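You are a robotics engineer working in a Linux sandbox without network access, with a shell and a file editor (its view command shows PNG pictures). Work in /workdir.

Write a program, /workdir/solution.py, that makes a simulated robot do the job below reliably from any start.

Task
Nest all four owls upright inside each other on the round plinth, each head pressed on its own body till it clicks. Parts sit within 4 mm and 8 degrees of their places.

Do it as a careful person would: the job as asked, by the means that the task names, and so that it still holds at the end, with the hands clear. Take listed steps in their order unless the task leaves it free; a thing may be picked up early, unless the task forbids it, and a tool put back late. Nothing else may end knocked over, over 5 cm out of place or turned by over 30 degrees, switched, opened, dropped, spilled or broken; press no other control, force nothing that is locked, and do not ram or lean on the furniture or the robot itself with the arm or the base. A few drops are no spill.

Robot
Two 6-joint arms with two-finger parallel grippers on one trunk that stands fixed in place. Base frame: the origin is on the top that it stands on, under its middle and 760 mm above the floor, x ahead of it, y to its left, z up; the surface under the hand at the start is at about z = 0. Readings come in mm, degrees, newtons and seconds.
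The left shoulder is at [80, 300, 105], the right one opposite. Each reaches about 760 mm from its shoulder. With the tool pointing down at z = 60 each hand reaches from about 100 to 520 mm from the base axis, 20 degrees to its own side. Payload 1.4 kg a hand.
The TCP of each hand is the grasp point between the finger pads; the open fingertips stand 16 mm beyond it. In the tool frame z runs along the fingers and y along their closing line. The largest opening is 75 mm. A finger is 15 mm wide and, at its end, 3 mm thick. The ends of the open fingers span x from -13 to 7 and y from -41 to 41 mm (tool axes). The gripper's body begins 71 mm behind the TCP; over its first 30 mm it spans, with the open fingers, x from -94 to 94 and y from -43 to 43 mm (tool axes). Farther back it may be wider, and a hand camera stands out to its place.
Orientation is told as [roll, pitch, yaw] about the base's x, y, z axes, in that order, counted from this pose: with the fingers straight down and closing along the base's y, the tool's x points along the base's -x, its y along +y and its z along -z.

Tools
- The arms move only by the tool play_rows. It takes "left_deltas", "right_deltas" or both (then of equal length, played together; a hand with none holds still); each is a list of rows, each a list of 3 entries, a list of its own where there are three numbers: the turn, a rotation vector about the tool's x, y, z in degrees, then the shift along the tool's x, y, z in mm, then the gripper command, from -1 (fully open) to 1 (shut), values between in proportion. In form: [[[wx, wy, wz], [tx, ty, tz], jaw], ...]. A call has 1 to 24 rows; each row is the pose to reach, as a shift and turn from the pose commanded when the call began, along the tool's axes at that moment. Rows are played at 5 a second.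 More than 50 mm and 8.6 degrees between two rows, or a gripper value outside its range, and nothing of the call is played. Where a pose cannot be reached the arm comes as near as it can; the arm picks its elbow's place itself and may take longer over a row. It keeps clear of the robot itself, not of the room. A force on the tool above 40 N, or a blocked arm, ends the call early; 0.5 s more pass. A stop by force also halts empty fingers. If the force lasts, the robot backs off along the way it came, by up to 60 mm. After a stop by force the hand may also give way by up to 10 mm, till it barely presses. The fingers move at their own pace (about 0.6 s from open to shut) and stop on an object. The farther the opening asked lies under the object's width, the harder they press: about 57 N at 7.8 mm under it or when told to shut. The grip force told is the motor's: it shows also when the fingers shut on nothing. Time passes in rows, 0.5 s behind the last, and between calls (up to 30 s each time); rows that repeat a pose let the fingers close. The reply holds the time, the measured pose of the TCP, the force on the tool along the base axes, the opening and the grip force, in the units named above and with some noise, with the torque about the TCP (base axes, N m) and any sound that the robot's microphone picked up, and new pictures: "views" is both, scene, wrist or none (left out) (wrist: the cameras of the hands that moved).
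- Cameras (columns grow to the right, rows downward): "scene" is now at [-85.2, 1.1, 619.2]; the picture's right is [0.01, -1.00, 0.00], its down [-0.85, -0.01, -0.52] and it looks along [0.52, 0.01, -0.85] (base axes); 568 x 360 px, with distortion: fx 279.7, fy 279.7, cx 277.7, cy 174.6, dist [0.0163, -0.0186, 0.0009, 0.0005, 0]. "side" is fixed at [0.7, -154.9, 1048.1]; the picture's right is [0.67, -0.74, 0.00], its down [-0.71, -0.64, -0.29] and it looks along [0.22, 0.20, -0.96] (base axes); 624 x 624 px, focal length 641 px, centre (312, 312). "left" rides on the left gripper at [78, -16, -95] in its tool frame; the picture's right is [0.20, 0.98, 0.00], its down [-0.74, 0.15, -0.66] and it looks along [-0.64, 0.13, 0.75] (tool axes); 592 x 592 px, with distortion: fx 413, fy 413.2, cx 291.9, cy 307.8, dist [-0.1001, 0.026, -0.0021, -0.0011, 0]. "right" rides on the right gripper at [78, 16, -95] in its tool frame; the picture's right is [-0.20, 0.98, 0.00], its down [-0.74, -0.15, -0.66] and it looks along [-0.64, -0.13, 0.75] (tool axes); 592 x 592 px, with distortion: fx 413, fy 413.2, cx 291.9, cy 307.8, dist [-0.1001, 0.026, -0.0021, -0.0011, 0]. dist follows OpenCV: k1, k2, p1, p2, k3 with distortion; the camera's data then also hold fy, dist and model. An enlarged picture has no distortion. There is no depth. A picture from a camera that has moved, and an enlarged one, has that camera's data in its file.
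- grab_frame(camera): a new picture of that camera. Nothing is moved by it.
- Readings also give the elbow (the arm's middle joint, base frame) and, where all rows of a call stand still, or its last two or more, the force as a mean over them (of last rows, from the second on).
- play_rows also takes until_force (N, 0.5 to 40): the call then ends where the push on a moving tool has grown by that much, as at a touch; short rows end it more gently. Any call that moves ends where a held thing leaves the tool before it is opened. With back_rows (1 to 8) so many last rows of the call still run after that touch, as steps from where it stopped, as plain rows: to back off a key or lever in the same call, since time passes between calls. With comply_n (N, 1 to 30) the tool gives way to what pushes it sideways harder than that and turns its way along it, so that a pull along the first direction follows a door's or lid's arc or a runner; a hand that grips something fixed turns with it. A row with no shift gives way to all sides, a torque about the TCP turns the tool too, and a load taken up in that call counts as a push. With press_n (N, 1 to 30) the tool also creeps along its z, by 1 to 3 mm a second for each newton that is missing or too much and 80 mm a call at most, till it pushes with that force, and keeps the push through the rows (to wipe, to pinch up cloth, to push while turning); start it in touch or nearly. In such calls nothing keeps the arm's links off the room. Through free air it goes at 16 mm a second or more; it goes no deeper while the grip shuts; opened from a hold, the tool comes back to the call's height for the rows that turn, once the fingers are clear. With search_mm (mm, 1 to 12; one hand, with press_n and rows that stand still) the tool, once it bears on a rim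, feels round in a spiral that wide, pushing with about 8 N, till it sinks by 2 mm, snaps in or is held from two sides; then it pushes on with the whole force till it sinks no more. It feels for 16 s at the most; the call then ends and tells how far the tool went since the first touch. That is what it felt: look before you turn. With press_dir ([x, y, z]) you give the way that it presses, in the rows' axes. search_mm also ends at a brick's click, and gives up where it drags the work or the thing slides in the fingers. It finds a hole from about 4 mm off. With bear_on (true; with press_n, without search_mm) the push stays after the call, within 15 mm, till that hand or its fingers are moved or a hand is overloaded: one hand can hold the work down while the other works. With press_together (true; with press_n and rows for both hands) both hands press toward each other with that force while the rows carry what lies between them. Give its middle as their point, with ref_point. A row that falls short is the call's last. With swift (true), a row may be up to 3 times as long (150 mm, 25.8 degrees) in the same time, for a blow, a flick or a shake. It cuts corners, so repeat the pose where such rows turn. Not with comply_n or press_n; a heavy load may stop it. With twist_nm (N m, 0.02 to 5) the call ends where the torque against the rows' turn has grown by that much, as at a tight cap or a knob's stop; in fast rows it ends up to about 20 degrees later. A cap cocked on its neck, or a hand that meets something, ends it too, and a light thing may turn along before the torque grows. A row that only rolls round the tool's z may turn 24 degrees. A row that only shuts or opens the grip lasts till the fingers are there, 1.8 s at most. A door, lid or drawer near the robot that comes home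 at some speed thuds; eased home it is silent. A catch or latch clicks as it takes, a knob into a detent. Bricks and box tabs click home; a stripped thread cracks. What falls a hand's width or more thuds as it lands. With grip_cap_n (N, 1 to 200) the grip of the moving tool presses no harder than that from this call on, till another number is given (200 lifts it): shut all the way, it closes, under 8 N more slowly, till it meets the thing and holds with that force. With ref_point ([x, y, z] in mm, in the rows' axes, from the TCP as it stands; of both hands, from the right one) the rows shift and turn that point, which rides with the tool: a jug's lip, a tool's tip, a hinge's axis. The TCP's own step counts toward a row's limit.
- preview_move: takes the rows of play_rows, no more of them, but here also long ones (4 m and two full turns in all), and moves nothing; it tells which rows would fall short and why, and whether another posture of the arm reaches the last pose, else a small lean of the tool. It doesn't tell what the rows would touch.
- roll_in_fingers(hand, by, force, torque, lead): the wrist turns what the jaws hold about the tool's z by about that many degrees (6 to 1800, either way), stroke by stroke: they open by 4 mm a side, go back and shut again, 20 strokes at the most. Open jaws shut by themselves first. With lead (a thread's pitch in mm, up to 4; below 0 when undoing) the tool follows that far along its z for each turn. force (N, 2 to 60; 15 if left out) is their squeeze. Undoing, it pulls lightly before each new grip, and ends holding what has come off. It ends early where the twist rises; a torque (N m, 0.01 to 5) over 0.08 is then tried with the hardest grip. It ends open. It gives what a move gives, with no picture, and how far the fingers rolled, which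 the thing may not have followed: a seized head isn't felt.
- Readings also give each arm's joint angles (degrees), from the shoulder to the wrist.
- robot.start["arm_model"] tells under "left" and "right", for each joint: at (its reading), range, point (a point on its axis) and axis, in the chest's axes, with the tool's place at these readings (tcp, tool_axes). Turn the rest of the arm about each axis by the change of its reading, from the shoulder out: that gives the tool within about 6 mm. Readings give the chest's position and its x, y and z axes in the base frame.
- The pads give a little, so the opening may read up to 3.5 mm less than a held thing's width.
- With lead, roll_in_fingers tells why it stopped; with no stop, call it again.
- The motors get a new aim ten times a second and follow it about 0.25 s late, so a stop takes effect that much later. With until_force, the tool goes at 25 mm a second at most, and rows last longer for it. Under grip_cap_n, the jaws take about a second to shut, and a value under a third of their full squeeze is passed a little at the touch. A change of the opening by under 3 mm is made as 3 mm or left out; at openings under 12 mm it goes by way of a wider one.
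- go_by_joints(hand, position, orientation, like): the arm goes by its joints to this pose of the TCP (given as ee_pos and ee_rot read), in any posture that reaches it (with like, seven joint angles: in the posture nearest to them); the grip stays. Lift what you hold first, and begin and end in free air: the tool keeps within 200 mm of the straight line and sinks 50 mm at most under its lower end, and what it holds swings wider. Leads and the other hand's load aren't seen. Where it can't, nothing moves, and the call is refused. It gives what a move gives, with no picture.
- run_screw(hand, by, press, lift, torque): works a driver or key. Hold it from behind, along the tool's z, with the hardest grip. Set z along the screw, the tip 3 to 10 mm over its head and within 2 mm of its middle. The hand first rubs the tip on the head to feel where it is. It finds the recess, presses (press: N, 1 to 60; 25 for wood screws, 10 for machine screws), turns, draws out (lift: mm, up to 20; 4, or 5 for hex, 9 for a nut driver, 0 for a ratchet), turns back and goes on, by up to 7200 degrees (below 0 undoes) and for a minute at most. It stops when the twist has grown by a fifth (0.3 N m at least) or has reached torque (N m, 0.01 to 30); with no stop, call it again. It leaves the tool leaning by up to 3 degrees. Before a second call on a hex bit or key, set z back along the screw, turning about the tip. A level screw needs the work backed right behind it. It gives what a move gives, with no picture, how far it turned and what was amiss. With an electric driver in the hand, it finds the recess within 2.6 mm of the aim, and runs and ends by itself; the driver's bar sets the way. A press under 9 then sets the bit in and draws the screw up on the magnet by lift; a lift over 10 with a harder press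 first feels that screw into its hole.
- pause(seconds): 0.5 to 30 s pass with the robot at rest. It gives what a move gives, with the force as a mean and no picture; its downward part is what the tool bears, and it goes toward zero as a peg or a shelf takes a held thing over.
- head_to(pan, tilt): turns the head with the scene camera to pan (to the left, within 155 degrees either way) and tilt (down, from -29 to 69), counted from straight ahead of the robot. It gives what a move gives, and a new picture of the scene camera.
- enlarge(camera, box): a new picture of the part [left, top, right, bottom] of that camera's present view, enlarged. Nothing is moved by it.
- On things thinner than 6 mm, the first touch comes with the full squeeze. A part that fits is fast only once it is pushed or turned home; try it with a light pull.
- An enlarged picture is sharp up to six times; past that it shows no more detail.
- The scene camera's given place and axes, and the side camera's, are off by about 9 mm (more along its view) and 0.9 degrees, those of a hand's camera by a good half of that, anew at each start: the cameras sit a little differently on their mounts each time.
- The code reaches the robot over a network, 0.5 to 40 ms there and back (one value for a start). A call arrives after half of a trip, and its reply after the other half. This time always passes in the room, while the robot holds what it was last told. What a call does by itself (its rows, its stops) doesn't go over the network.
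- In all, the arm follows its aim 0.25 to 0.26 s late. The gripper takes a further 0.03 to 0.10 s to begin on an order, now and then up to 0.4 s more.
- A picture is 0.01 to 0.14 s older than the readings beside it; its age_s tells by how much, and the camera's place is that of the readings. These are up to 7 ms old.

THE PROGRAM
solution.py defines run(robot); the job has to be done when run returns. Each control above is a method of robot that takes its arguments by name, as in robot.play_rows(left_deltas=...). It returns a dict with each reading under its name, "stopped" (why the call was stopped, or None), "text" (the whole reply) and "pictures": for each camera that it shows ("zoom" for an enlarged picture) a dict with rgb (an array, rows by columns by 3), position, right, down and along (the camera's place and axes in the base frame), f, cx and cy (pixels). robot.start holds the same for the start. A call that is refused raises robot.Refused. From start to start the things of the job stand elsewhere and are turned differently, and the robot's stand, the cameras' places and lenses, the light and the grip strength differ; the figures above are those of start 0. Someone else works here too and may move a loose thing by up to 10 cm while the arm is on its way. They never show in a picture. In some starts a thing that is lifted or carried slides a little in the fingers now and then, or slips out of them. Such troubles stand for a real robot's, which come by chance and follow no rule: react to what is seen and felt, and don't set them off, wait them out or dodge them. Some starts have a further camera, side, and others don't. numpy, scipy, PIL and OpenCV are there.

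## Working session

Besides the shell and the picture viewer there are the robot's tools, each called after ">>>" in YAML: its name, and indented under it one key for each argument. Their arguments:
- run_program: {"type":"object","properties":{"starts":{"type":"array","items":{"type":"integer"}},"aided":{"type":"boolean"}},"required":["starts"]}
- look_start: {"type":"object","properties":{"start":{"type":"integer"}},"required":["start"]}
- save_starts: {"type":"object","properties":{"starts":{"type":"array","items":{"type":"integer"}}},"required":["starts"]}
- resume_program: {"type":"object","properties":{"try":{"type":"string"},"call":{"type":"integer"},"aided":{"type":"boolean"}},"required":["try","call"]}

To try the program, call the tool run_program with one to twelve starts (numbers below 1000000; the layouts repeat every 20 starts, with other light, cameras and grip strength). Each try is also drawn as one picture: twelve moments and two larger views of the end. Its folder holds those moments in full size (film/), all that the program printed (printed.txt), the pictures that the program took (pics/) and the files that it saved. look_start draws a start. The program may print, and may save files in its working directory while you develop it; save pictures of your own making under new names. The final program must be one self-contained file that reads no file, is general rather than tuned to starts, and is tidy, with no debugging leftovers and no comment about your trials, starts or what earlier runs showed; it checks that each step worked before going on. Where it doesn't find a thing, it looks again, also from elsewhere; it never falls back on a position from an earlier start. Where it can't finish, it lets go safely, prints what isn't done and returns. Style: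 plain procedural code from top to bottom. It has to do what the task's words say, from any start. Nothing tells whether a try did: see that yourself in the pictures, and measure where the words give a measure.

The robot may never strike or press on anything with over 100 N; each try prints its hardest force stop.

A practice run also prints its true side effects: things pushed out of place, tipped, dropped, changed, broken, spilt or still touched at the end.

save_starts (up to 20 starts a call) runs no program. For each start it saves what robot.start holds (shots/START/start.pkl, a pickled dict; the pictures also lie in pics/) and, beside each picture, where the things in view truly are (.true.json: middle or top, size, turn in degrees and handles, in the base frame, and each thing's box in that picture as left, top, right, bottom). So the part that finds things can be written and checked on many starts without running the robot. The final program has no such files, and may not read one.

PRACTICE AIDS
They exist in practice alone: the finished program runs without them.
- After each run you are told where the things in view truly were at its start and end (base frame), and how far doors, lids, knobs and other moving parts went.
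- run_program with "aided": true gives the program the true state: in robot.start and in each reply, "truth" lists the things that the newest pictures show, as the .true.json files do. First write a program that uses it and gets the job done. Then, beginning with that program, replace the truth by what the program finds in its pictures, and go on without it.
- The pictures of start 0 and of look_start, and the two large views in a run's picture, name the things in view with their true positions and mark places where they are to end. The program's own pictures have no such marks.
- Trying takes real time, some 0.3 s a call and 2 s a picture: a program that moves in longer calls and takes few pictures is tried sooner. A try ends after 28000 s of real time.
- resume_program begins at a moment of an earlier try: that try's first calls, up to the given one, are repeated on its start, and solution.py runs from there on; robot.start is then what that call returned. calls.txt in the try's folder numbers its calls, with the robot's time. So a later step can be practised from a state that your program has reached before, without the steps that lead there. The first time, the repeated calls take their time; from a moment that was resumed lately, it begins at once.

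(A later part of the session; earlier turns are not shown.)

View /tmp/scenes0.png

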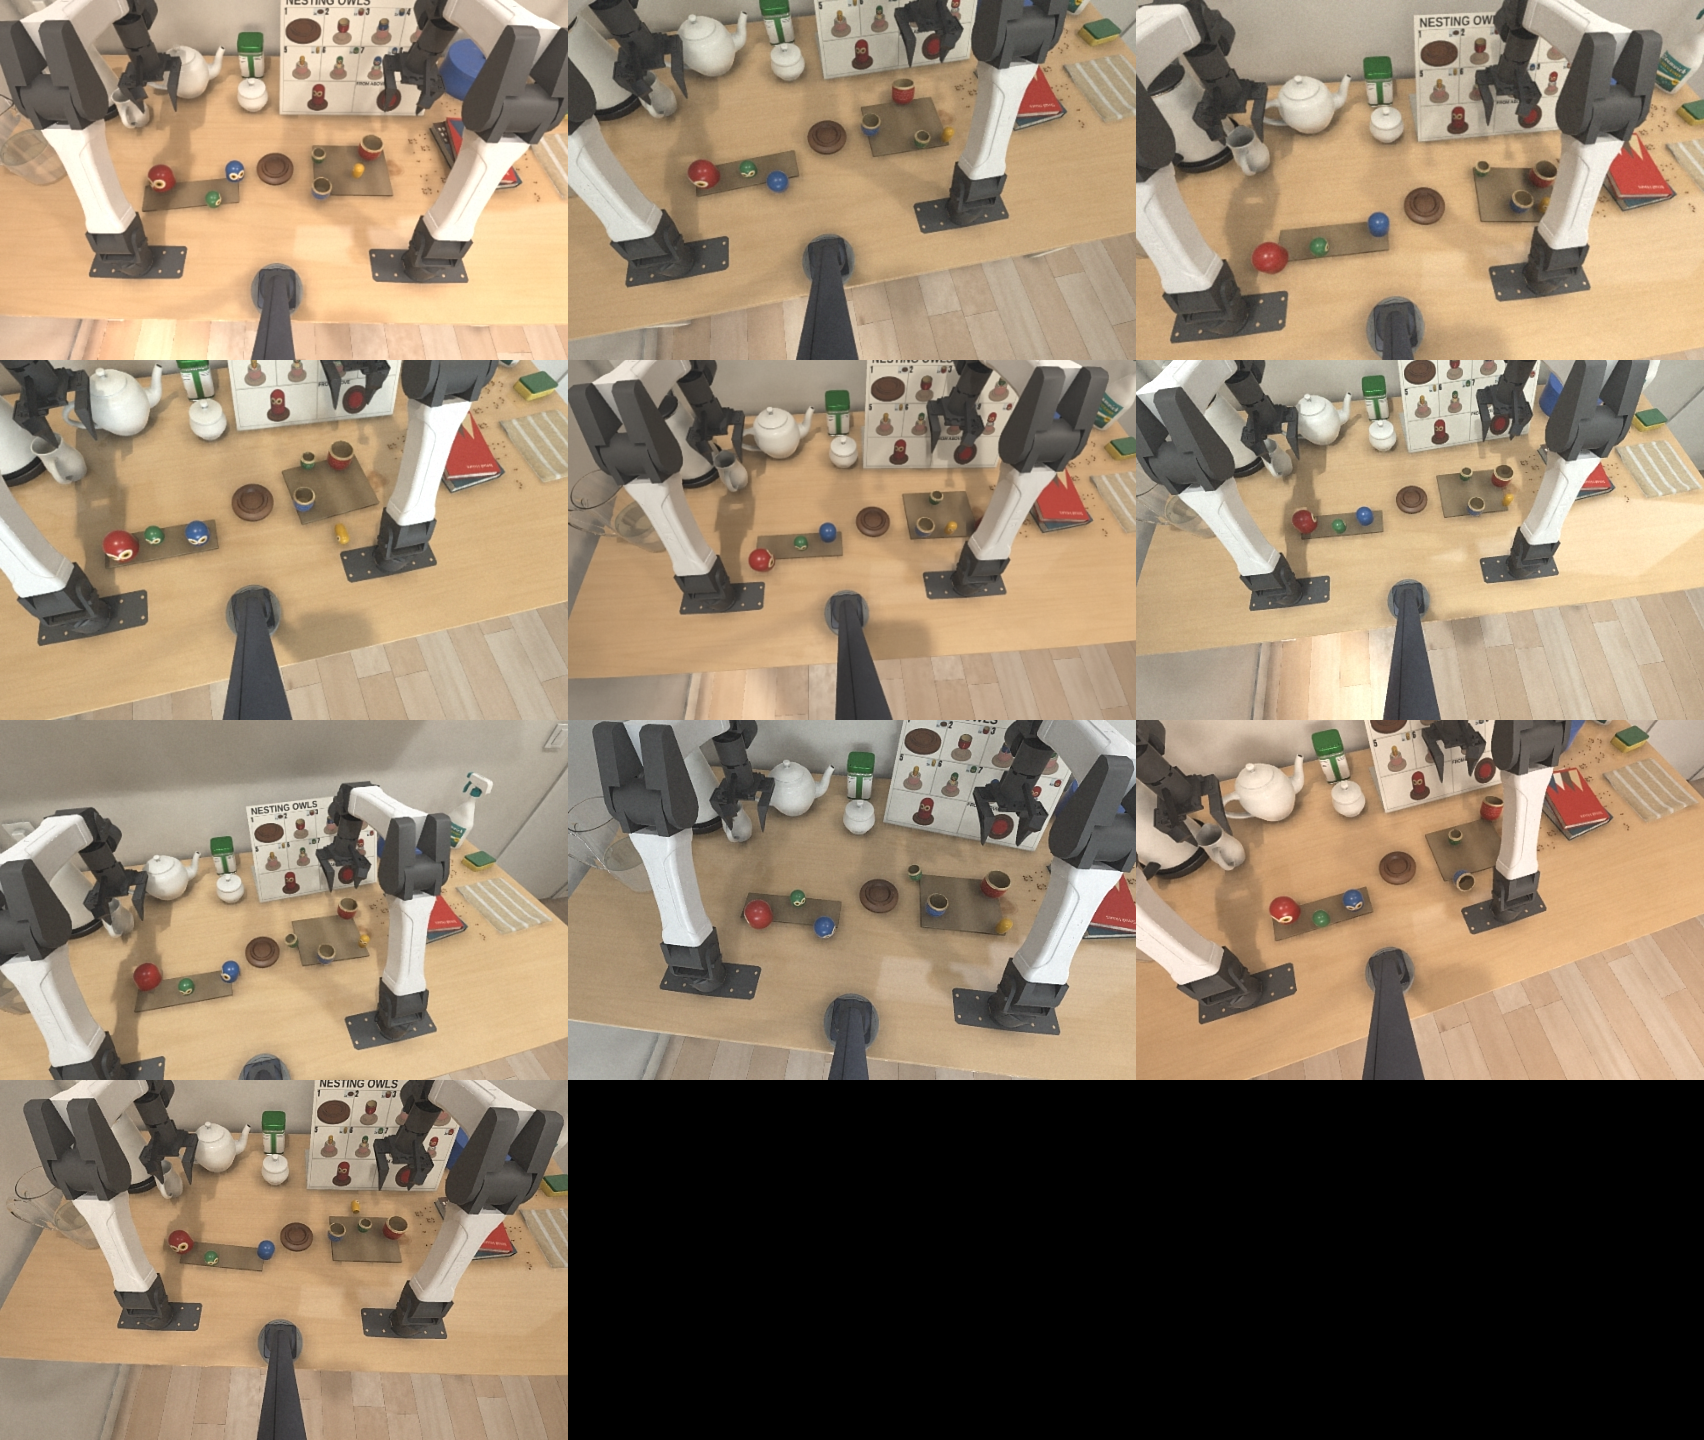

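View /tmp/scenes1.png

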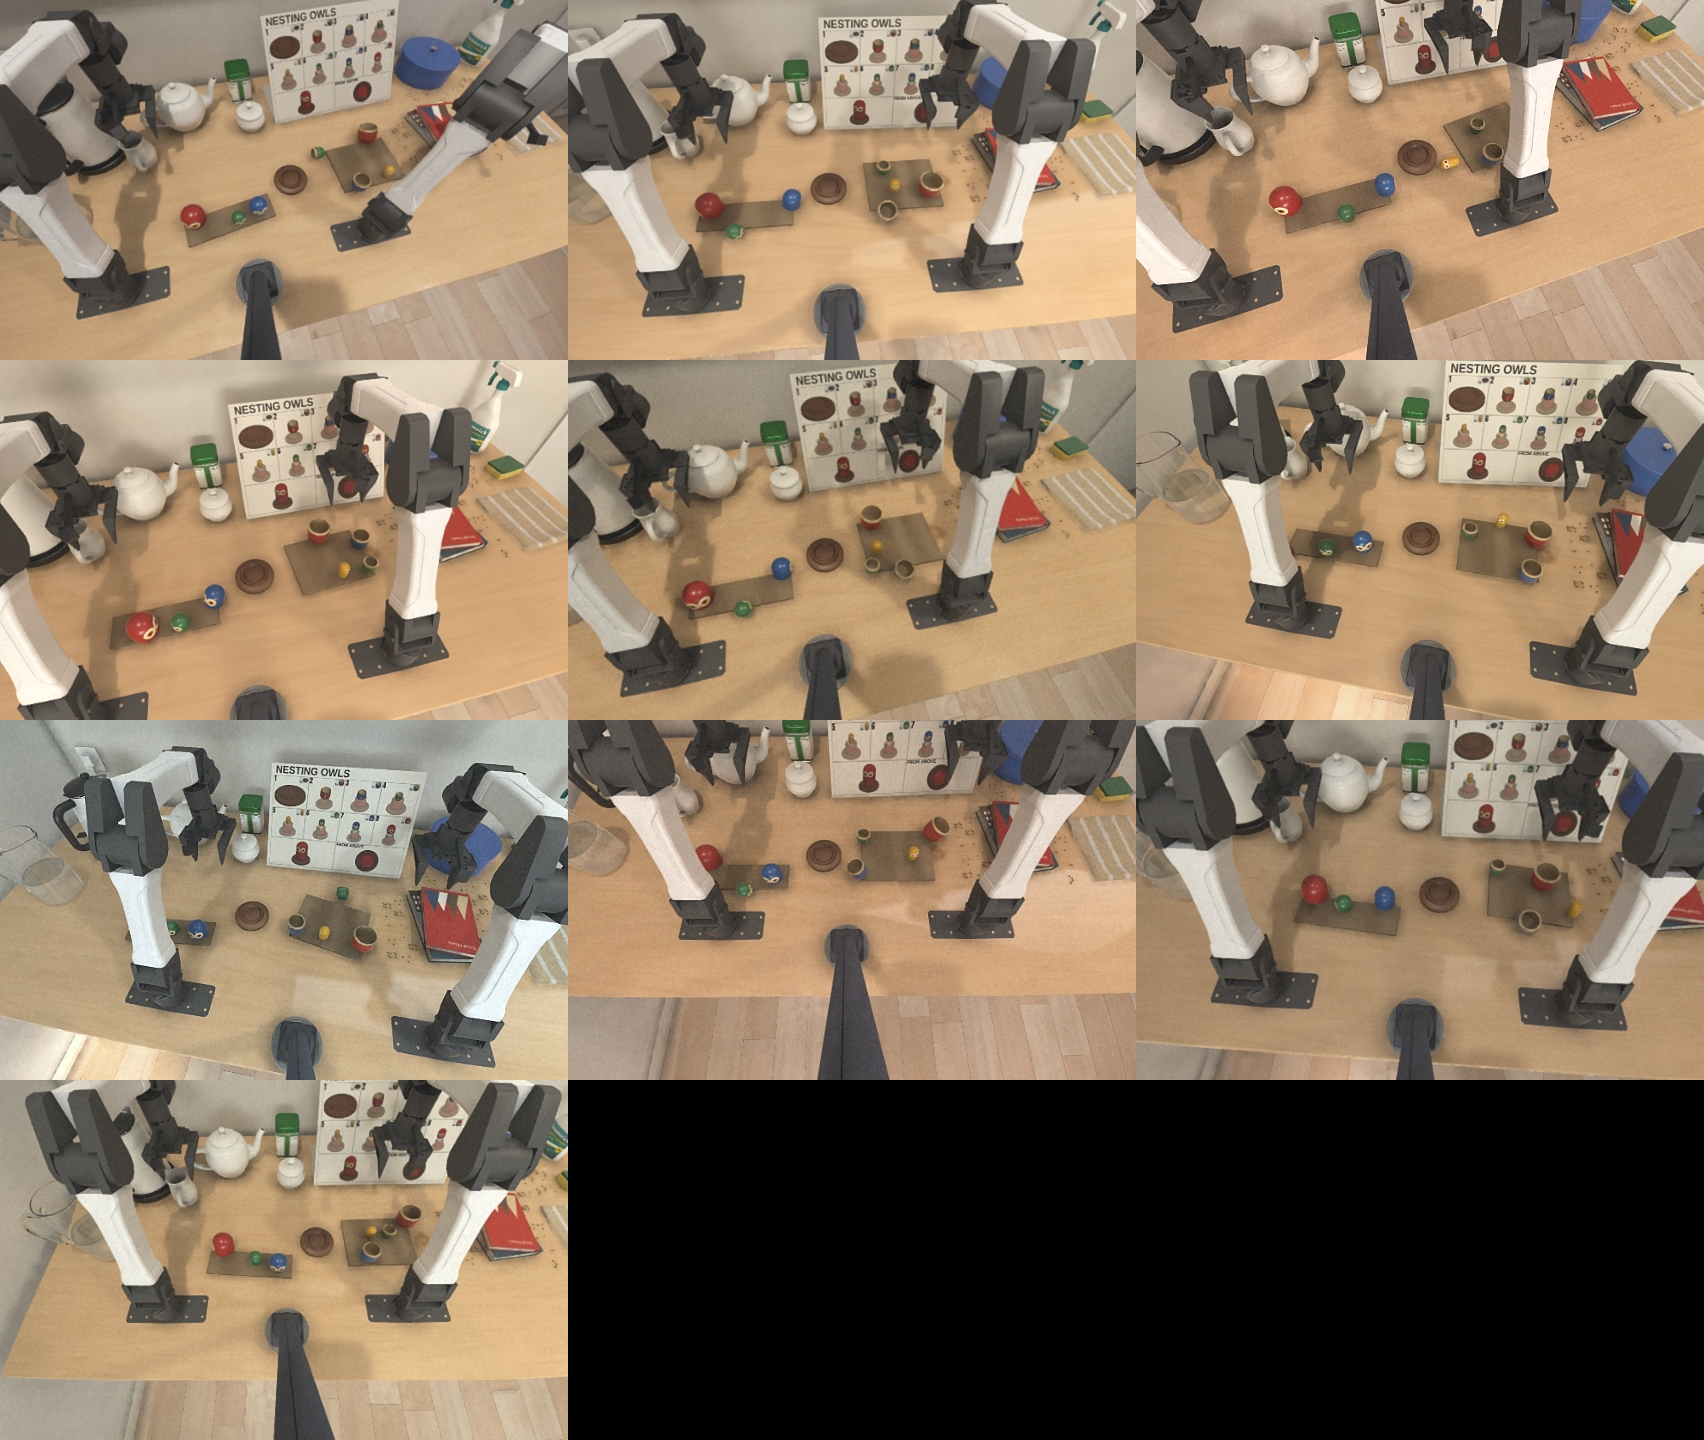

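```bash
cd /workdir; python3 -c "
import json,glob,pickle
for s in range(20):
    d=pickle.load(open(f'shots/{s}/start.pkl','rb'))
    print('--',s, list(d['pictures']), d['chest position'], d['left_ee_pos'], d['right_ee_pos'], d['head pan, tilt'], d['pictures']['scene']['position'], d['pictures']['scene']['f'])
    T={}
    for f in glob.glob(f'shots/{s}/pics/*.true.json'):
        for t in json.load(open(f))['things']: T[t['name']]=t
    for n,t in sorted(T.items()):
        if 'owl' in n or 'plinth' in n: print('   ',n,t['centre'],t['size'],t['yaw'],t['tilt'],t['foot_top_z'])
"
```

```text
-- 0 ['scene', 'right', 'left', 'side'] [0.1, -0.0, 105.0] [397.3, 295.1, 123.1] [399.2, -296.6, 126.0] [0.8, 58.7] [-85.2   1.1 619.2] 279.7
    baby owl [280.0, -195.0, 30.0] [25.0, 25.0, 44.0] 149.0 0 [8.0, 52.0]
    large owl body [348.0, -235.0, 32.0] [58.0, 57.0, 48.0] -105.0 0 [8.0, 56.0]
    large owl head [257.0, 287.0, 34.0] [58.0, 57.0, 54.0] -105.0 16 [-2.0, 70.0]
    medium owl body [228.0, -101.0, 28.0] [47.0, 46.0, 40.0] 88.0 0 [8.0, 48.0]
    medium owl head [282.0, 110.0, 26.0] [47.0, 46.0, 44.0] -64.0 12 [-2.0, 55.0]
    owl body board [300.0, -185.0, 4.0] [190.0, 150.0, 8.0] -90.0 0 [0.0, 8.0]
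    owl head board [223.0, 213.0, 4.0] [230.0, 70.0, 8.0] -83.0 0 [0.0, 8.0]
    small owl body [326.0, -101.0, 24.0] [36.0, 35.0, 32.0] 38.0 0 [8.0, 40.0]
    small owl head [202.0, 154.0, 25.0] [36.0, 35.0, 34.0] -10.0 0 [8.0, 42.0]
    sugar bowl lid [530.0, 80.0, 76.0] [78.0, 78.0, 36.0] 90.0 0 [58.0, 94.0]
-- 1 ['scene', 'right', 'left', 'side'] [-0.1, 0.1, 105.0] [394.3, 295.7, 114.6] [396.9, -296.0, 119.7] [-9.5, 62.9] [-91.8 -11.3 613.9] 292.1
    baby owl [240.0, -321.0, 30.0] [25.0, 25.0, 44.0] 90.0 0 [8.0, 52.0]
    large owl body [385.0, -252.0, 30.0] [58.0, 57.0, 48.0] 170.0 22 [-5.0, 65.0]
    large owl head [236.0, 245.0, 35.0] [58.0, 57.0, 54.0] -122.0 0 [8.0, 62.0]
    medium owl body [299.0, -147.0, 28.0] [47.0, 46.0, 40.0] -16.0 0 [8.0, 48.0]
    medium owl head [189.0, 86.0, 27.0] [47.0, 46.0, 44.0] 87.0 15 [0.0, 55.0]
    owl body board [300.0, -235.0, 4.0] [190.0, 150.0, 8.0] -90.0 0 [0.0, 8.0]
    owl head board [235.0, 156.0, 4.0] [230.0, 70.0, 8.0] -87.0 0 [0.0, 8.0]
    small owl body [240.0, -259.0, 24.0] [36.0, 35.0, 32.0] -30.0 0 [8.0, 40.0]
    small owl head [235.0, 150.0, 25.0] [36.0, 35.0, 34.0] -87.0 0 [8.0, 42.0]
-- 2 ['scene', 'right', 'left', 'side'] [-0.1, -0.0, 105.1] [395.1, 296.6, 117.1] [396.8, -295.7, 120.8] [-7.9, 55.2] [-81.6 -10.9 623.9] 300.7
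    baby owl [209.0, -359.0, 30.0] [25.0, 25.0, 44.0] -97.0 0 [8.0, 52.0]
    large owl body [288.0, -382.0, 32.0] [58.0, 57.0, 48.0] 159.0 0 [8.0, 56.0]
    large owl head [155.0, 238.0, 31.0] [58.0, 57.0, 54.0] 142.0 10 [-1.0, 64.0]
    medium owl body [222.0, -306.0, 28.0] [47.0, 46.0, 40.0] 91.0 0 [8.0, 48.0]
    medium owl head [205.0, 18.0, 30.0] [47.0, 46.0, 44.0] 144.0 0 [8.0, 52.0]
    owl body board [259.0, -314.0, 4.0] [190.0, 150.0, 8.0] -97.0 0 [0.0, 8.0]
    small owl body [324.0, -242.0, 24.0] [36.0, 35.0, 32.0] 10.0 0 [8.0, 40.0]
    small owl head [169.0, 142.0, 25.0] [36.0, 35.0, 34.0] 12.0 0 [8.0, 42.0]
-- 3 ['scene', 'right', 'left', 'side'] [0.1, -0.1, 105.1] [397.8, 295.2, 119.7] [397.0, -296.1, 120.0] [-11.8, 65.7] [-96.3 -13.3 610.6] 296.0
    baby owl [130.0, -215.0, 12.0] [25.0, 25.0, 44.0] -70.0 93 [-3.0, 27.0]
    large owl body [318.0, -263.0, 32.0] [58.0, 57.0, 48.0] -21.0 0 [8.0, 56.0]
    large owl head [187.0, 240.0, 35.0] [58.0, 57.0, 54.0] -90.0 0 [8.0, 62.0]
    medium owl body [221.0, -150.0, 28.0] [47.0, 46.0, 40.0] -111.0 0 [8.0, 48.0]
    medium owl head [187.0, 87.0, 30.0] [47.0, 46.0, 44.0] -90.0 0 [8.0, 52.0]
    owl body board [256.0, -225.0, 4.0] [190.0, 150.0, 8.0] -84.0 0 [0.0, 8.0]
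    owl head board [187.0, 165.0, 4.0] [230.0, 70.0, 8.0] -90.0 0 [0.0, 8.0]
    small owl body [325.0, -187.0, 24.0] [36.0, 35.0, 32.0] 84.0 0 [8.0, 40.0]
    small owl head [201.0, 176.0, 25.0] [36.0, 35.0, 34.0] -99.0 0 [8.0, 42.0]
    sugar bowl lid [480.0, 30.0, 76.0] [78.0, 78.0, 36.0] 90.0 0 [58.0, 94.0]
-- 4 ['scene', 'right', 'left', 'side'] [0.1, -0.1, 105.2] [397.6, 296.6, 120.1] [394.5, -296.0, 125.5] [-4.0, 64.4] [-93.2  -4.7 612.1] 251.1
    baby owl [203.0, -291.0, 30.0] [25.0, 25.0, 44.0] -93.0 0 [8.0, 52.0]
    large owl body [204.0, -392.0, 29.0] [58.0, 57.0, 48.0] -12.0 15 [-3.0, 61.0]
    large owl head [142.0, 207.0, 32.0] [58.0, 57.0, 54.0] 9.0 12 [-2.0, 66.0]
    medium owl body [209.0, -221.0, 28.0] [47.0, 46.0, 40.0] 89.0 0 [8.0, 48.0]
    medium owl head [213.0, 37.0, 30.0] [47.0, 46.0, 44.0] 116.0 0 [8.0, 52.0]
    owl body board [262.0, -282.0, 4.0] [190.0, 150.0, 8.0] -90.0 0 [0.0, 8.0]
    small owl body [304.0, -274.0, 24.0] [36.0, 35.0, 32.0] 104.0 0 [8.0, 40.0]
    small owl head [187.0, 109.0, 25.0] [36.0, 35.0, 34.0] -90.0 0 [8.0, 42.0]
-- 5 ['scene', 'right', 'left', 'side'] [0.2, -0.1, 104.9] [396.7, 295.7, 127.1] [399.9, -295.5, 126.7] [-7.3, 65.3] [-94.9  -8.3 611.1] 239.7
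    baby owl [249.0, -312.0, 30.0] [25.0, 25.0, 44.0] -23.0 0 [8.0, 52.0]
    large owl body [329.0, -316.0, 32.0] [58.0, 57.0, 48.0] 113.0 0 [8.0, 56.0]
    large owl head [250.0, 267.0, 35.0] [58.0, 57.0, 54.0] 38.0 0 [8.0, 62.0]
    medium owl body [238.0, -216.0, 28.0] [47.0, 46.0, 40.0] 85.0 0 [8.0, 48.0]
    medium owl head [249.0, 100.0, 30.0] [47.0, 46.0, 44.0] 76.0 0 [8.0, 52.0]
    owl body board [303.0, -222.0, 4.0] [190.0, 150.0, 8.0] -90.0 0 [0.0, 8.0]
    owl head board [239.0, 167.0, 4.0] [230.0, 70.0, 8.0] -91.0 0 [0.0, 8.0]
    small owl body [356.0, -213.0, 24.0] [36.0, 35.0, 32.0] -113.0 0 [8.0, 40.0]
    small owl head [227.0, 173.0, 25.0] [36.0, 35.0, 34.0] 47.0 0 [8.0, 42.0]
-- 6 ['scene', 'right', 'left', 'side'] [0.0, 0.1, 105.1] [397.9, 295.4, 117.3] [397.9, -295.3, 119.6] [-10.8, 47.5] [-73.7 -16.5 635.2] 251.6
    baby owl [264.0, -319.0, 30.0] [25.0, 25.0, 44.0] -134.0 0 [8.0, 52.0]
    large owl body [380.0, -316.0, 32.0] [58.0, 57.0, 48.0] 24.0 0 [8.0, 56.0]
    large owl head [276.0, 255.0, 33.0] [58.0, 57.0, 54.0] 159.0 13 [-2.0, 68.0]
    medium owl body [246.0, -203.0, 28.0] [47.0, 46.0, 40.0] 146.0 0 [8.0, 48.0]
    medium owl head [250.0, 49.0, 28.0] [47.0, 46.0, 44.0] -148.0 16 [-1.0, 56.0]
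    owl body board [309.0, -236.0, 4.0] [190.0, 150.0, 8.0] -92.0 0 [0.0, 8.0]
    owl head board [231.0, 165.0, 4.0] [230.0, 70.0, 8.0] -91.0 0 [0.0, 8.0]
    small owl body [308.0, -126.0, 19.0] [36.0, 35.0, 32.0] -17.0 21 [-3.0, 42.0]
    small owl head [231.0, 159.0, 25.0] [36.0, 35.0, 34.0] -91.0 0 [8.0, 42.0]
-- 7 ['scene', 'right', 'left', 'side'] [0.1, -0.1, 105.1] [398.3, 295.8, 108.0] [398.0, -296.1, 131.3] [7.0, 57.1] [-83.8   9.4 621.3] 289.3
    baby owl [235.0, -316.0, 30.0] [25.0, 25.0, 44.0] 6.0 0 [8.0, 52.0]
    large owl body [343.0, -313.0, 32.0] [58.0, 57.0, 48.0] 154.0 0 [8.0, 56.0]
    large owl head [206.0, 232.0, 35.0] [58.0, 57.0, 54.0] -170.0 0 [8.0, 62.0]
    medium owl body [272.0, -171.0, 28.0] [47.0, 46.0, 40.0] -23.0 0 [8.0, 48.0]
    medium owl head [190.0, 78.0, 27.0] [47.0, 46.0, 44.0] -41.0 16 [-3.0, 58.0]
    owl body board [300.0, -235.0, 4.0] [190.0, 150.0, 8.0] -90.0 0 [0.0, 8.0]
    owl head board [237.0, 165.0, 4.0] [230.0, 70.0, 8.0] -90.0 0 [0.0, 8.0]
    small owl body [367.0, -126.0, 20.0] [36.0, 35.0, 32.0] -143.0 22 [-4.0, 44.0]
    small owl head [261.0, 153.0, 25.0] [36.0, 35.0, 34.0] -56.0 0 [8.0, 42.0]
-- 8 ['scene', 'right', 'left', 'side'] [0.1, -0.1, 105.0] [394.5, 296.1, 117.7] [397.0, -295.3, 120.0] [-18.8, 66.5] [-99.5 -20.6 609.8] 271.3
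    baby owl [207.0, -377.0, 30.0] [25.0, 25.0, 44.0] -42.0 0 [8.0, 52.0]
    large owl body [333.0, -385.0, 30.0] [58.0, 57.0, 48.0] -33.0 21 [-3.0, 63.0]
    large owl head [211.0, 192.0, 35.0] [58.0, 57.0, 54.0] -113.0 0 [8.0, 62.0]
    medium owl body [155.0, -230.0, 26.0] [47.0, 46.0, 40.0] -68.0 50 [-12.0, 63.0]
    medium owl head [187.0, 37.0, 30.0] [47.0, 46.0, 44.0] -90.0 0 [8.0, 52.0]
    owl body board [250.0, -285.0, 4.0] [190.0, 150.0, 8.0] -90.0 0 [0.0, 8.0]
    small owl body [278.0, -257.0, 24.0] [36.0, 35.0, 32.0] 41.0 0 [8.0, 40.0]
    small owl head [167.0, 118.0, 25.0] [36.0, 35.0, 34.0] 82.0 0 [8.0, 42.0]
-- 9 ['scene', 'right', 'left', 'side'] [-0.1, -0.1, 105.1] [396.9, 295.6, 124.2] [396.1, -296.4, 121.7] [1.7, 61.9] [-89.6   2.  615.1] 245.6
    baby owl [410.0, -222.0, 12.0] [25.0, 25.0, 44.0] -94.0 93 [-7.0, 31.0]
    large owl body [318.0, -315.0, 32.0] [58.0, 57.0, 48.0] 88.0 0 [8.0, 56.0]
    large owl head [261.0, 286.0, 32.0] [58.0, 57.0, 54.0] -80.0 11 [-2.0, 66.0]
    medium owl body [301.0, -150.0, 28.0] [47.0, 46.0, 40.0] -14.0 0 [8.0, 48.0]
    medium owl head [245.0, 44.0, 27.0] [47.0, 46.0, 44.0] 89.0 14 [-2.0, 55.0]
    owl body board [300.0, -235.0, 4.0] [190.0, 150.0, 8.0] -90.0 0 [0.0, 8.0]
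    owl head board [230.0, 166.0, 4.0] [230.0, 70.0, 8.0] -95.0 0 [0.0, 8.0]
    small owl body [330.0, -234.0, 24.0] [36.0, 35.0, 32.0] 92.0 0 [8.0, 40.0]
    small owl head [214.0, 192.0, 25.0] [36.0, 35.0, 34.0] -58.0 0 [8.0, 42.0]
-- 10 ['scene', 'right', 'left', 'side'] [0.1, 0.1, 105.0] [385.8, 221.2, 136.6] [191.9, -627.0, 118.6] [-13.6, 59.5] [-88.3 -17.2 618.2] 245.0
    baby owl [196.0, -405.0, 30.0] [25.0, 25.0, 44.0] -139.0 0 [8.0, 52.0]
    large owl body [337.0, -407.0, 30.0] [58.0, 57.0, 48.0] -45.0 21 [-7.0, 67.0]
    large owl head [192.0, 131.0, 35.0] [58.0, 57.0, 54.0] -110.0 0 [8.0, 62.0]
    medium owl body [181.0, -318.0, 28.0] [47.0, 46.0, 40.0] -164.0 0 [8.0, 48.0]
    medium owl head [183.0, -34.0, 30.0] [47.0, 46.0, 44.0] -83.0 0 [8.0, 52.0]
    small owl body [311.0, -241.0, 18.0] [36.0, 35.0, 32.0] -163.0 80 [-9.0, 46.0]
    small owl head [164.0, 21.0, 25.0] [36.0, 35.0, 34.0] -72.0 0 [8.0, 42.0]
-- 11 ['scene', 'right', 'left', 'side'] [-0.3, 0.1, 104.9] [396.0, 295.9, 114.5] [396.8, -296.0, 119.8] [-4.7, 55.5] [-81.4  -6.4 623.4] 270.1
    baby owl [278.0, -159.0, 30.0] [25.0, 25.0, 44.0] -103.0 0 [8.0, 52.0]
    large owl body [271.0, -248.0, 32.0] [58.0, 57.0, 48.0] 159.0 0 [8.0, 56.0]
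    large owl head [258.0, 300.0, 35.0] [58.0, 57.0, 54.0] -173.0 0 [8.0, 62.0]
    medium owl body [211.0, -128.0, 24.0] [47.0, 46.0, 40.0] 173.0 19 [-3.0, 52.0]
    medium owl head [264.0, 101.0, 27.0] [47.0, 46.0, 44.0] 31.0 15 [0.0, 55.0]
    owl body board [300.0, -185.0, 4.0] [190.0, 150.0, 8.0] -90.0 0 [0.0, 8.0]
    owl head board [237.0, 215.0, 4.0] [230.0, 70.0, 8.0] -90.0 0 [0.0, 8.0]
    small owl body [340.0, -140.0, 24.0] [36.0, 35.0, 32.0] -90.0 0 [8.0, 40.0]
    small owl head [188.0, 232.0, 22.0] [36.0, 35.0, 34.0] -31.0 17 [-2.0, 45.0]
    sugar bowl lid [530.0, 80.0, 76.0] [78.0, 78.0, 36.0] 90.0 0 [58.0, 94.0]
-- 12 ['scene', 'right', 'left', 'side'] [-0.1, -0.0, 105.2] [384.0, 221.8, 140.3] [398.5, -296.0, 119.4] [-17.5, 61.8] [-92.6 -21.2 615.3] 290.7
    baby owl [208.0, -205.0, 12.0] [25.0, 25.0, 44.0] 0.0 93 [-6.0, 31.0]
    large owl body [226.0, -429.0, 32.0] [58.0, 57.0, 48.0] 106.0 0 [8.0, 56.0]
    large owl head [218.0, 168.0, 32.0] [58.0, 57.0, 54.0] -132.0 12 [-1.0, 66.0]
    medium owl body [189.0, -302.0, 28.0] [47.0, 46.0, 40.0] -106.0 0 [8.0, 48.0]
    medium owl head [192.0, -46.0, 30.0] [47.0, 46.0, 44.0] 21.0 0 [8.0, 52.0]
    owl body board [257.0, -336.0, 4.0] [190.0, 150.0, 8.0] -83.0 0 [0.0, 8.0]
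    owl plinth [250.0, -140.0, 9.0] [96.0, 96.0, 18.0] -90.0 0 [0.0, 18.0]
    small owl body [279.0, -304.0, 24.0] [36.0, 35.0, 32.0] 3.0 0 [8.0, 40.0]
    small owl head [153.0, 49.0, 25.0] [36.0, 35.0, 34.0] 116.0 0 [8.0, 42.0]
-- 13 ['scene', 'right', 'left', 'side'] [-0.0, 0.1, 104.8] [397.0, 295.8, 114.9] [396.9, -295.9, 120.0] [-13.9, 50.8] [-78.2 -20.4 630.1] 293.7
    baby owl [254.0, -249.0, 30.0] [25.0, 25.0, 44.0] -36.0 0 [8.0, 52.0]
    large owl body [378.0, -225.0, 32.0] [58.0, 57.0, 48.0] 128.0 0 [8.0, 56.0]
    large owl head [215.0, 211.0, 35.0] [58.0, 57.0, 54.0] -23.0 0 [8.0, 62.0]
    medium owl body [332.0, -322.0, 28.0] [47.0, 46.0, 40.0] 137.0 0 [8.0, 48.0]
    medium owl head [257.0, 57.0, 28.0] [47.0, 46.0, 44.0] -139.0 16 [0.0, 55.0]
    owl body board [305.0, -230.0, 4.0] [190.0, 150.0, 8.0] -86.0 0 [0.0, 8.0]
    owl head board [230.0, 169.0, 4.0] [230.0, 70.0, 8.0] -89.0 0 [0.0, 8.0]
    small owl body [257.0, -318.0, 24.0] [36.0, 35.0, 32.0] -15.0 0 [8.0, 40.0]
    small owl head [212.0, 135.0, 25.0] [36.0, 35.0, 34.0] -135.0 0 [8.0, 42.0]
-- 14 ['scene', 'right', 'left', 'side'] [0.0, -0.1, 104.9] [394.0, 295.6, 117.5] [396.8, -295.8, 121.1] [-11.6, 58.0] [-86.  -15.2 620.1] 267.0
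    baby owl [229.0, -168.0, 30.0] [25.0, 25.0, 44.0] 93.0 0 [8.0, 52.0]
    large owl body [316.0, -177.0, 32.0] [58.0, 57.0, 48.0] 156.0 0 [8.0, 56.0]
    large owl head [196.0, 254.0, 35.0] [58.0, 57.0, 54.0] -77.0 0 [8.0, 62.0]
    medium owl body [160.0, -213.0, 24.0] [47.0, 46.0, 40.0] 89.0 18 [-2.0, 50.0]
    medium owl head [227.0, 67.0, 28.0] [47.0, 46.0, 44.0] 21.0 17 [-3.0, 58.0]
    owl body board [250.0, -235.0, 4.0] [190.0, 150.0, 8.0] -90.0 0 [0.0, 8.0]
    owl head board [187.0, 165.0, 4.0] [230.0, 70.0, 8.0] -90.0 0 [0.0, 8.0]
    small owl body [183.0, -143.0, 24.0] [36.0, 35.0, 32.0] -170.0 0 [8.0, 40.0]
    small owl head [144.0, 158.0, 23.0] [36.0, 35.0, 34.0] 42.0 27 [-3.0, 50.0]
-- 15 ['scene', 'right', 'left', 'side'] [-0.0, -0.0, 105.1] [396.4, 295.8, 114.7] [396.8, -296.0, 120.2] [10.3, 57.8] [-85.3  13.6 620.4] 286.8
    baby owl [372.0, -136.0, 30.0] [25.0, 25.0, 44.0] -132.0 0 [8.0, 52.0]
    large owl body [341.0, -219.0, 32.0] [58.0, 57.0, 48.0] 100.0 0 [8.0, 56.0]
    large owl head [189.0, 386.0, 31.0] [58.0, 57.0, 54.0] -109.0 9 [-1.0, 63.0]
    medium owl body [240.0, -198.0, 28.0] [47.0, 46.0, 40.0] -121.0 0 [8.0, 48.0]
    medium owl head [254.0, 196.0, 30.0] [47.0, 46.0, 44.0] -63.0 0 [8.0, 52.0]
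    owl body board [303.0, -132.0, 4.0] [190.0, 150.0, 8.0] -91.0 0 [0.0, 8.0]
    owl head board [237.0, 265.0, 4.0] [230.0, 70.0, 8.0] -90.0 0 [0.0, 8.0]
    small owl body [329.0, -57.0, 24.0] [36.0, 35.0, 32.0] -101.0 0 [8.0, 40.0]
    small owl head [224.0, 277.0, 25.0] [36.0, 35.0, 34.0] -84.0 0 [8.0, 42.0]
    sugar bowl [530.0, 130.0, 33.0] [89.0, 89.0, 65.0] 90.0 0 [0.0, 65.0]
    sugar bowl lid [530.0, 130.0, 76.0] [78.0, 78.0, 36.0] 90.0 0 [58.0, 94.0]
-- 16 ['scene', 'right', 'left', 'side'] [-0.0, -0.1, 104.9] [395.9, 296.0, 115.4] [396.5, -295.6, 120.3] [9.8, 53.4] [-79.8  13.9 626.4] 260.8
    baby owl [261.0, -41.0, 30.0] [25.0, 25.0, 44.0] 175.0 0 [8.0, 52.0]
    large owl body [257.0, -140.0, 32.0] [58.0, 57.0, 48.0] -77.0 0 [8.0, 56.0]
    large owl head [212.0, 440.0, 35.0] [58.0, 57.0, 54.0] -86.0 0 [8.0, 62.0]
    medium owl body [274.0, 33.0, 28.0] [47.0, 46.0, 40.0] -46.0 0 [8.0, 48.0]
    medium owl head [223.0, 287.0, 30.0] [47.0, 46.0, 44.0] -86.0 0 [8.0, 52.0]
    owl head board [217.0, 365.0, 4.0] [230.0, 70.0, 8.0] -86.0 0 [0.0, 8.0]
    owl plinth [300.0, 160.0, 9.0] [96.0, 96.0, 18.0] -90.0 0 [0.0, 18.0]
    small owl body [408.0, -88.0, 18.0] [36.0, 35.0, 32.0] -81.0 80 [-9.0, 46.0]
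    small owl head [218.0, 359.0, 25.0] [36.0, 35.0, 34.0] -86.0 0 [8.0, 42.0]
    sugar bowl [530.0, 230.0, 33.0] [89.0, 89.0, 65.0] 90.0 0 [0.0, 65.0]
    sugar bowl lid [530.0, 230.0, 76.0] [78.0, 78.0, 36.0] 90.0 0 [58.0, 94.0]
-- 17 ['scene', 'right', 'left', 'side'] [-0.2, -0.1, 104.8] [397.4, 295.8, 118.8] [397.5, -295.7, 120.2] [-0.8, 68.8] [-99.4  -0.8 607.3] 245.7
    baby owl [240.0, -172.0, 30.0] [25.0, 25.0, 44.0] -78.0 0 [8.0, 52.0]
    large owl body [311.0, -239.0, 30.0] [58.0, 57.0, 48.0] 170.0 23 [-5.0, 65.0]
    large owl head [235.0, 356.0, 32.0] [58.0, 57.0, 54.0] 155.0 12 [-2.0, 67.0]
    medium owl body [196.0, -28.0, 25.0] [47.0, 46.0, 40.0] -58.0 21 [-5.0, 55.0]
    medium owl head [187.0, 187.0, 30.0] [47.0, 46.0, 44.0] -90.0 0 [8.0, 52.0]
    owl head board [187.0, 265.0, 4.0] [230.0, 70.0, 8.0] -90.0 0 [0.0, 8.0]
    small owl body [295.0, -46.0, 24.0] [36.0, 35.0, 32.0] 47.0 0 [8.0, 40.0]
    small owl head [144.0, 252.0, 23.0] [36.0, 35.0, 34.0] -6.0 25 [-1.0, 47.0]
    sugar bowl [480.0, 130.0, 33.0] [89.0, 89.0, 65.0] 90.0 0 [0.0, 65.0]
    sugar bowl lid [480.0, 130.0, 76.0] [78.0, 78.0, 36.0] 90.0 0 [58.0, 94.0]
-- 18 ['scene', 'right', 'left', 'side'] [0.1, -0.2, 105.0] [395.3, 296.0, 118.9] [395.8, -296.2, 124.2] [3.7, 58.0] [-84.5   4.8 620. ] 310.5
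    baby owl [267.0, -336.0, 30.0] [25.0, 25.0, 44.0] 8.0 0 [8.0, 52.0]
    large owl body [346.0, -281.0, 32.0] [58.0, 57.0, 48.0] 16.0 0 [8.0, 56.0]
    large owl head [283.0, 246.0, 33.0] [58.0, 57.0, 54.0] 119.0 15 [-3.0, 70.0]
    medium owl body [232.0, -231.0, 25.0] [47.0, 46.0, 40.0] -126.0 22 [-6.0, 55.0]
    medium owl head [272.0, 85.0, 27.0] [47.0, 46.0, 44.0] 104.0 16 [-2.0, 57.0]
    owl body board [318.0, -251.0, 4.0] [190.0, 150.0, 8.0] -96.0 0 [0.0, 8.0]
    owl head board [232.0, 164.0, 4.0] [230.0, 70.0, 8.0] -95.0 0 [0.0, 8.0]
    small owl body [373.0, -176.0, 24.0] [36.0, 35.0, 32.0] 24.0 0 [8.0, 40.0]
    small owl head [251.0, 175.0, 25.0] [36.0, 35.0, 34.0] 177.0 0 [8.0, 42.0]
-- 19 ['scene', 'right', 'left', 'side'] [0.0, 0.0, 104.9] [397.5, 297.1, 117.2] [396.9, -296.4, 120.1] [-0.5, 63.9] [-9.240e+01 -6.000e-01  6.127e+02] 238.8
    baby owl [263.0, -236.0, 30.0] [25.0, 25.0, 44.0] 128.0 0 [8.0, 52.0]
    large owl body [313.0, -350.0, 32.0] [58.0, 57.0, 48.0] 180.0 0 [8.0, 56.0]
    large owl head [234.0, 172.0, 33.0] [58.0, 57.0, 54.0] 174.0 13 [0.0, 66.0]
    medium owl body [202.0, -225.0, 28.0] [47.0, 46.0, 40.0] -172.0 0 [8.0, 48.0]
    medium owl head [176.0, 20.0, 30.0] [47.0, 46.0, 44.0] -94.0 0 [8.0, 52.0]
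    owl body board [251.0, -263.0, 4.0] [190.0, 150.0, 8.0] -89.0 0 [0.0, 8.0]
    small owl body [269.0, -288.0, 24.0] [36.0, 35.0, 32.0] -2.0 0 [8.0, 40.0]
    small owl head [192.0, 81.0, 25.0] [36.0, 35.0, 34.0] 60.0 0 [8.0, 42.0]
```

```bash
cd /workdir; cat > solution.py <<'E'
import numpy as np, pickle
from PIL import Image
def run(robot):
    print(dir(robot))
    print(robot.start.get('truth'))
    r = robot.head_to(pan=-15, tilt=35)
    print(r['text'])
    r = robot.enlarge(camera='scene', box=[200,80,420,260])
    print(r['text']); print({k:(v if k!='rgb' else v.shape) for k,v in r['pictures']['zoom'].items()})
    r = robot.head_to(pan=0, tilt=58)
    for box in ([140,140,260,220],[240,130,330,200],[300,125,400,205],[140,155,190,200]):
        r = robot.enlarge(camera='scene', box=box)
        print(r['text']); print({k:(v if k!='rgb' else v.shape) for k,v in r['pictures']['zoom'].items()})
        print(r.get('truth'))
    r = robot.enlarge(camera='side', box=[420,80,624,340])
    r = robot.enlarge(camera='side', box=[310,260,420,370])
    print(r.keys())
E
```

```text
(no output)
```

>>> run_program:
  starts: [0]
  aided: true

```text
start 0: the program ran to its end; ended at 3 s after 9 calls; force stops 0; side effects: none; picture: runs/002_start0/film.png
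truly, at the start (base frame, mm): large owl body middle [348.0, -235.0, 32.0], turned -105.0 degrees; medium owl body middle [228.0, -101.0, 28.0], turned 88.0 degrees; small owl body middle [326.0, -101.0, 24.0], turned 38.0 degrees; baby owl middle [280.0, -195.0, 30.0], turned 149.0 degrees; large owl head middle [257.0, 287.0, 34.0], turned -105.0 degrees; medium owl head middle [282.0, 110.0, 26.0], turned -64.0 degrees; small owl head middle [202.0, 154.0, 25.0], turned -10.0 degrees; milk jug middle [445.0, 405.0, 50.0], turned -170.0 degrees; owl body board middle [300.0, -185.0, 4.0], turned -90.0 degrees; teapot lid middle [599.0, 283.0, 129.0], turned 110.0 degrees; leaflet middle [585.0, -210.0, 133.0], turned -90.0 degrees; teapot middle [600.0, 280.0, 59.0], turned 110.0 degrees; owl head board middle [223.0, 213.0, 4.0], turned -83.0 degrees; poetry book middle [350.0, -510.0, 33.0], turned 85.0 degrees; travel book middle [350.0, -510.0, 12.0], turned 98.0 degrees; sugar bowl lid middle [530.0, 80.0, 76.0], turned 90.0 degrees
truly, at the end (base frame, mm): large owl body middle [348.0, -235.0, 32.0], turned -105.0 degrees; medium owl body middle [228.0, -101.0, 28.0], turned 88.0 degrees; small owl body middle [326.0, -101.0, 24.0], turned 38.0 degrees; baby owl middle [280.0, -195.0, 30.0], turned 149.0 degrees; large owl head middle [257.0, 287.0, 34.0], turned -105.0 degrees; medium owl head middle [282.0, 110.0, 26.0], turned -64.0 degrees; small owl head middle [202.0, 154.0, 25.0], turned -10.0 degrees; milk jug middle [445.0, 405.0, 50.0], turned -170.0 degrees; owl body board middle [300.0, -185.0, 4.0], turned -90.0 degrees; teapot lid middle [599.0, 283.0, 129.0], turned 110.0 degrees; leaflet middle [585.0, -210.0, 133.0], turned -90.0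 degrees; teapot middle [600.0, 280.0, 59.0], turned 110.0 degrees; owl head board middle [223.0, 213.0, 4.0], turned -83.0 degrees; poetry book middle [350.0, -510.0, 33.0], turned 85.0 degrees; travel book middle [350.0, -510.0, 12.0], turned 98.0 degrees; sugar bowl lid middle [530.0, 80.0, 76.0], turned 90.0 degrees
4, 'rgb': (357, 568, 3)}
[{'name': 'large owl body', 'centre': [348.0, -235.0, 32.0], 'size': [58.0, 57.0, 48.0], 'yaw': -105.0, 'tilt': 0, 'foot_top_z': [8.0, 56.0]}, {'name': 'medium owl body', 'centre': [228.0, -101.0, 28.0], 'size': [47.0, 46.0, 40.0], 'yaw': 88.0, 'tilt': 0, 'foot_top_z': [8.0, 48.0]}, {'name': 'small owl body', 'centre': [326.0, -101.0, 24.0], 'size': [36.0, 35.0, 32.0], 'yaw': 38.0, 'tilt': 0, 'foot_top_z': [8.0, 40.0]}, {'name': 'baby owl', 'centre': [280.0, -195.0, 30.0], 'size': [25.0, 25.0, 44.0], 'yaw': 149.0, 'tilt': 0, 'foot_top_z': [8.0, 52.0]}, {'name': 'large owl head', 'centre': [257.0, 287.0, 34.0], 'size': [58.0, 57.0, 54.0], 'yaw': -105.0, 'tilt': 16, 'foot_top_z': [-2.0, 70.0]}, {'name': 'medium owl head', 'centre': [282.0, 110.0, 26.0], 'size': [47.0, 46.0, 44.0], 'yaw': -64.0, 'tilt': 12, 'foot_top_z': [-2.0, 55.0]}, {'name': 'small owl head', 'centre': [202.0, 154.0, 25.0], 'size': [36.0, 35.0, 34.0], 'yaw': -10.0, 'tilt': 0, 'foot_top_z': [8.0, 42.0]}, {'name': 'milk jug', 'centre': [445.0, 405.0, 50.0], 'size': [115.0, 75.0, 100.0], 'yaw': -170.0, 'tilt': 0, 'foot_top_z': [0.0, 100.0], 'handles': [[392.0, 396.0, 64.0]]}, {'name': 'owl body board', 'centre': [300.0, -185.0, 4.0], 'size': [190.0, 150.0, 8.0], 'yaw': -90.0, 'tilt': 0, 'foot_top_z': [0.0, 8.0]}, {'name': 'teapot lid', 'centre': [599.0, 283.0, 129.0], 'size': [86.0, 86.0, 40.0], 'yaw': 110.0, 'tilt': 0, 'foot_top_z': [109.0, 149.0], 'handles': [[599.0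, 283.0, 145.0]]}, {'name': 'leaflet', 'centre': [585.0, -210.0, 133.0], 'size': [420.0, 193.0, 265.0], 'yaw': -90.0, 'tilt': 0, 'foot_top_z': [0.0, 265.0]}, {'name': 'teapot', 'centre': [600.0, 280.0, 59.0], 'size': [253.0, 140.0, 119.0], 'yaw': 110.0, 'tilt': 0, 'foot_top_z': [0.0, 119.0], 'handles': [[559.0, 394.0, 68.0]]}, {'name': 'owl head board', 'centre': [223.0, 213.0, 4.0], 'size': [230.0, 70.0, 8.0], 'yaw': -83.0, 'tilt': 0, 'foot_top_z': [0.0, 8.0]}, {'name': 'poetry book', 'centre': [350.0, -510.0, 33.0], 'size': [125.0, 190.0, 18.0], 'yaw': 85.0, 'tilt': 0, 'foot_top_z': [24.0, 42.0]}, {'name': 'travel book', 'centre': [350.0, -510.0, 12.0], 'size': [140.0, 210.0, 24.0], 'yaw': 98.0, 'tilt': 0, 'foot_top_z': [0.0, 24.0]}, {'name': 'sugar bowl lid', 'centre': [530.0, 80.0, 76.0], 'size': [78.0, 78.0, 36.0], 'yaw': 90.0, 'tilt': 0, 'foot_top_z': [58.0, 94.0], 'handles': [[530.0, 80.0, 90.0]]}]
dict_keys(['stopped', 'text', '5.67 times; it has an f, cx and cy of its own', 'truth', 'pictures'])
```

```bash
cd /workdir; ls -R runs/002_start0; cut -c1-400 runs/002_start0/printed.txt | grep -v "^\[{" ; cat runs/002_start0/calls.txt
```

```text
runs/002_start0:
calls.txt
film
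film.png
pics
printed.txt
solution.py

runs/002_start0/film:
00_0s.png
01_0s.png
02_1s.png
03_1s.png
04_1s.png
05_1s.png
06_3s.png
07_3s.png
08_3s.png
09_3s.png
10_3s.png
11_3s.png

runs/002_start0/pics:
000_left.json
000_left.png
000_right.json
000_right.png
000_scene.json
000_scene.png
000_side.json
000_side.png
001_scene.json
001_scene.png
002_zoom.json
002_zoom.png
003_scene.json
003_scene.png
004_zoom.json
004_zoom.png
005_zoom.json
005_zoom.png
006_zoom.json
006_zoom.png
007_zoom.json
007_zoom.png
008_zoom.json
008_zoom.png
009_zoom.json
009_zoom.png
['Refused', '__class__', '__copy__', '__deepcopy__', '__delattr__', '__dict__', '__dir__', '__doc__', '__eq__', '__firstlineno__', '__format__', '__ge__', '__getattr__', '__getattribute__', '__getstate__', '__gt__', '__hash__', '__init__', '__init_subclass__', '__le__', '__lt__', '__module__', '__ne__', '__new__', '__reduce__', '__reduce_ex__', '__repr__', '__setattr__', '__sizeof__', '__static_at
clock: 1.4
left_ee_pos: [397.4, 294.8, 123.1]
left_ee_rot: [-0.5, 0.8, -0.1]
left_wrist_force: [0.1, 1.2, 0.6]
left_wrist_torque: [-0.04, 0.0, 0.0]
left_opening: 75.2
left_grasp_force: 0.1
left_joint angles: [0.6, 25.4, 0.0, 74.0, 81.4, 89.5, 0.5]
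left_elbow: [193.0, 299.0, 344.0]
right_ee_pos: [399.2, -296.3, 126.0]
right_ee_rot: [0.1, 1.2, 0.2]
right_wrist_force: [0.1, 0.2, 0.7]
right_wrist_torque: [0.01, 0.0, 0.03]
right_opening: 75.2
right_grasp_force: 0.1
right_joint angles: [0.5, 26.3, 0.0, 72.0, 82.9, 89.9, 0.3]
right_elbow: [197.1, -299.1, 342.0]
chest position: [0.1, -0.0, 105.0]
chest axes: [[1.0, 0.0, 0.0], [0.0, 1.0, 0.0], [0.0, 0.0, 1.0]]
head pan, tilt: [-15.0, 35.0]
1.99 times; it has an f, cx and cy of its own
{'position': array([-64.8, -25.5, 655.6]), 'right': array([-0.2587, -0.966 ,  0.    ]), 'down': array([-0.554 ,  0.1484, -0.8192]), 'along': array([ 0.7913, -0.2119, -0.5735]), 'f': 556.5, 'cx': 220.1, 'cy': 187.8, 'age_s': 0.027, 'rgb': (357, 568, 3)}
4.47 times; it has an f, cx and cy of its own
{'position': array([-84.4,  -0. , 620. ]), 'right': array([-4.e-04, -1.e+00,  0.e+00]), 'down': array([-8.487e-01,  3.000e-04, -5.289e-01]), 'along': array([ 5.289e-01, -2.000e-04, -8.487e-01]), 'f': 1249.9, 'cx': 630.5, 'cy': 154.5, 'age_s': 0.028, 'rgb': (357, 568, 3)}
5.11 times; it has an f, cx and cy of its own
{'position': array([-84.4,  -0. , 620. ]), 'right': array([-4.e-04, -1.e+00,  0.e+00]), 'down': array([-8.487e-01,  3.000e-04, -5.289e-01]), 'along': array([ 5.289e-01, -2.000e-04, -8.487e-01]), 'f': 1428.7, 'cx': 246.9, 'cy': 227.7, 'age_s': 0.048, 'rgb': (357, 568, 3)}
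4.47 times; it has an f, cx and cy of its own
{'position': array([-84.4,  -0. , 620. ]), 'right': array([-3.e-04, -1.e+00,  0.e+00]), 'down': array([-8.487e-01,  3.000e-04, -5.289e-01]), 'along': array([ 5.289e-01, -2.000e-04, -8.487e-01]), 'f': 1249.9, 'cx': -38.5, 'cy': 221.6, 'age_s': 0.034, 'rgb': (357, 568, 3)}
7.95 times; it has an f, cx and cy of its own
{'position': array([-84.4,  -0. , 620. ]), 'right': array([-3.e-04, -1.e+00,  0.e+00]), 'down': array([-8.487e-01,  3.000e-04, -5.289e-01]), 'along': array([ 5.289e-01, -2.000e-04, -8.487e-01]), 'f': 2224.0, 'cx': 1178.4, 'cy': 155.7, 'age_s': 0.044, 'rgb': (357, 568, 3)}
dict_keys(['stopped', 'text', '5.67 times; it has an f, cx and cy of its own', 'truth', 'pictures'])
1 1.4 s head_to
2 1.4 s enlarge
3 2.7 s head_to
4 2.7 s enlarge
5 2.7 s enlarge
6 2.7 s enlarge
7 2.7 s enlarge
8 2.7 s enlarge
9 2.8 s enlarge
```

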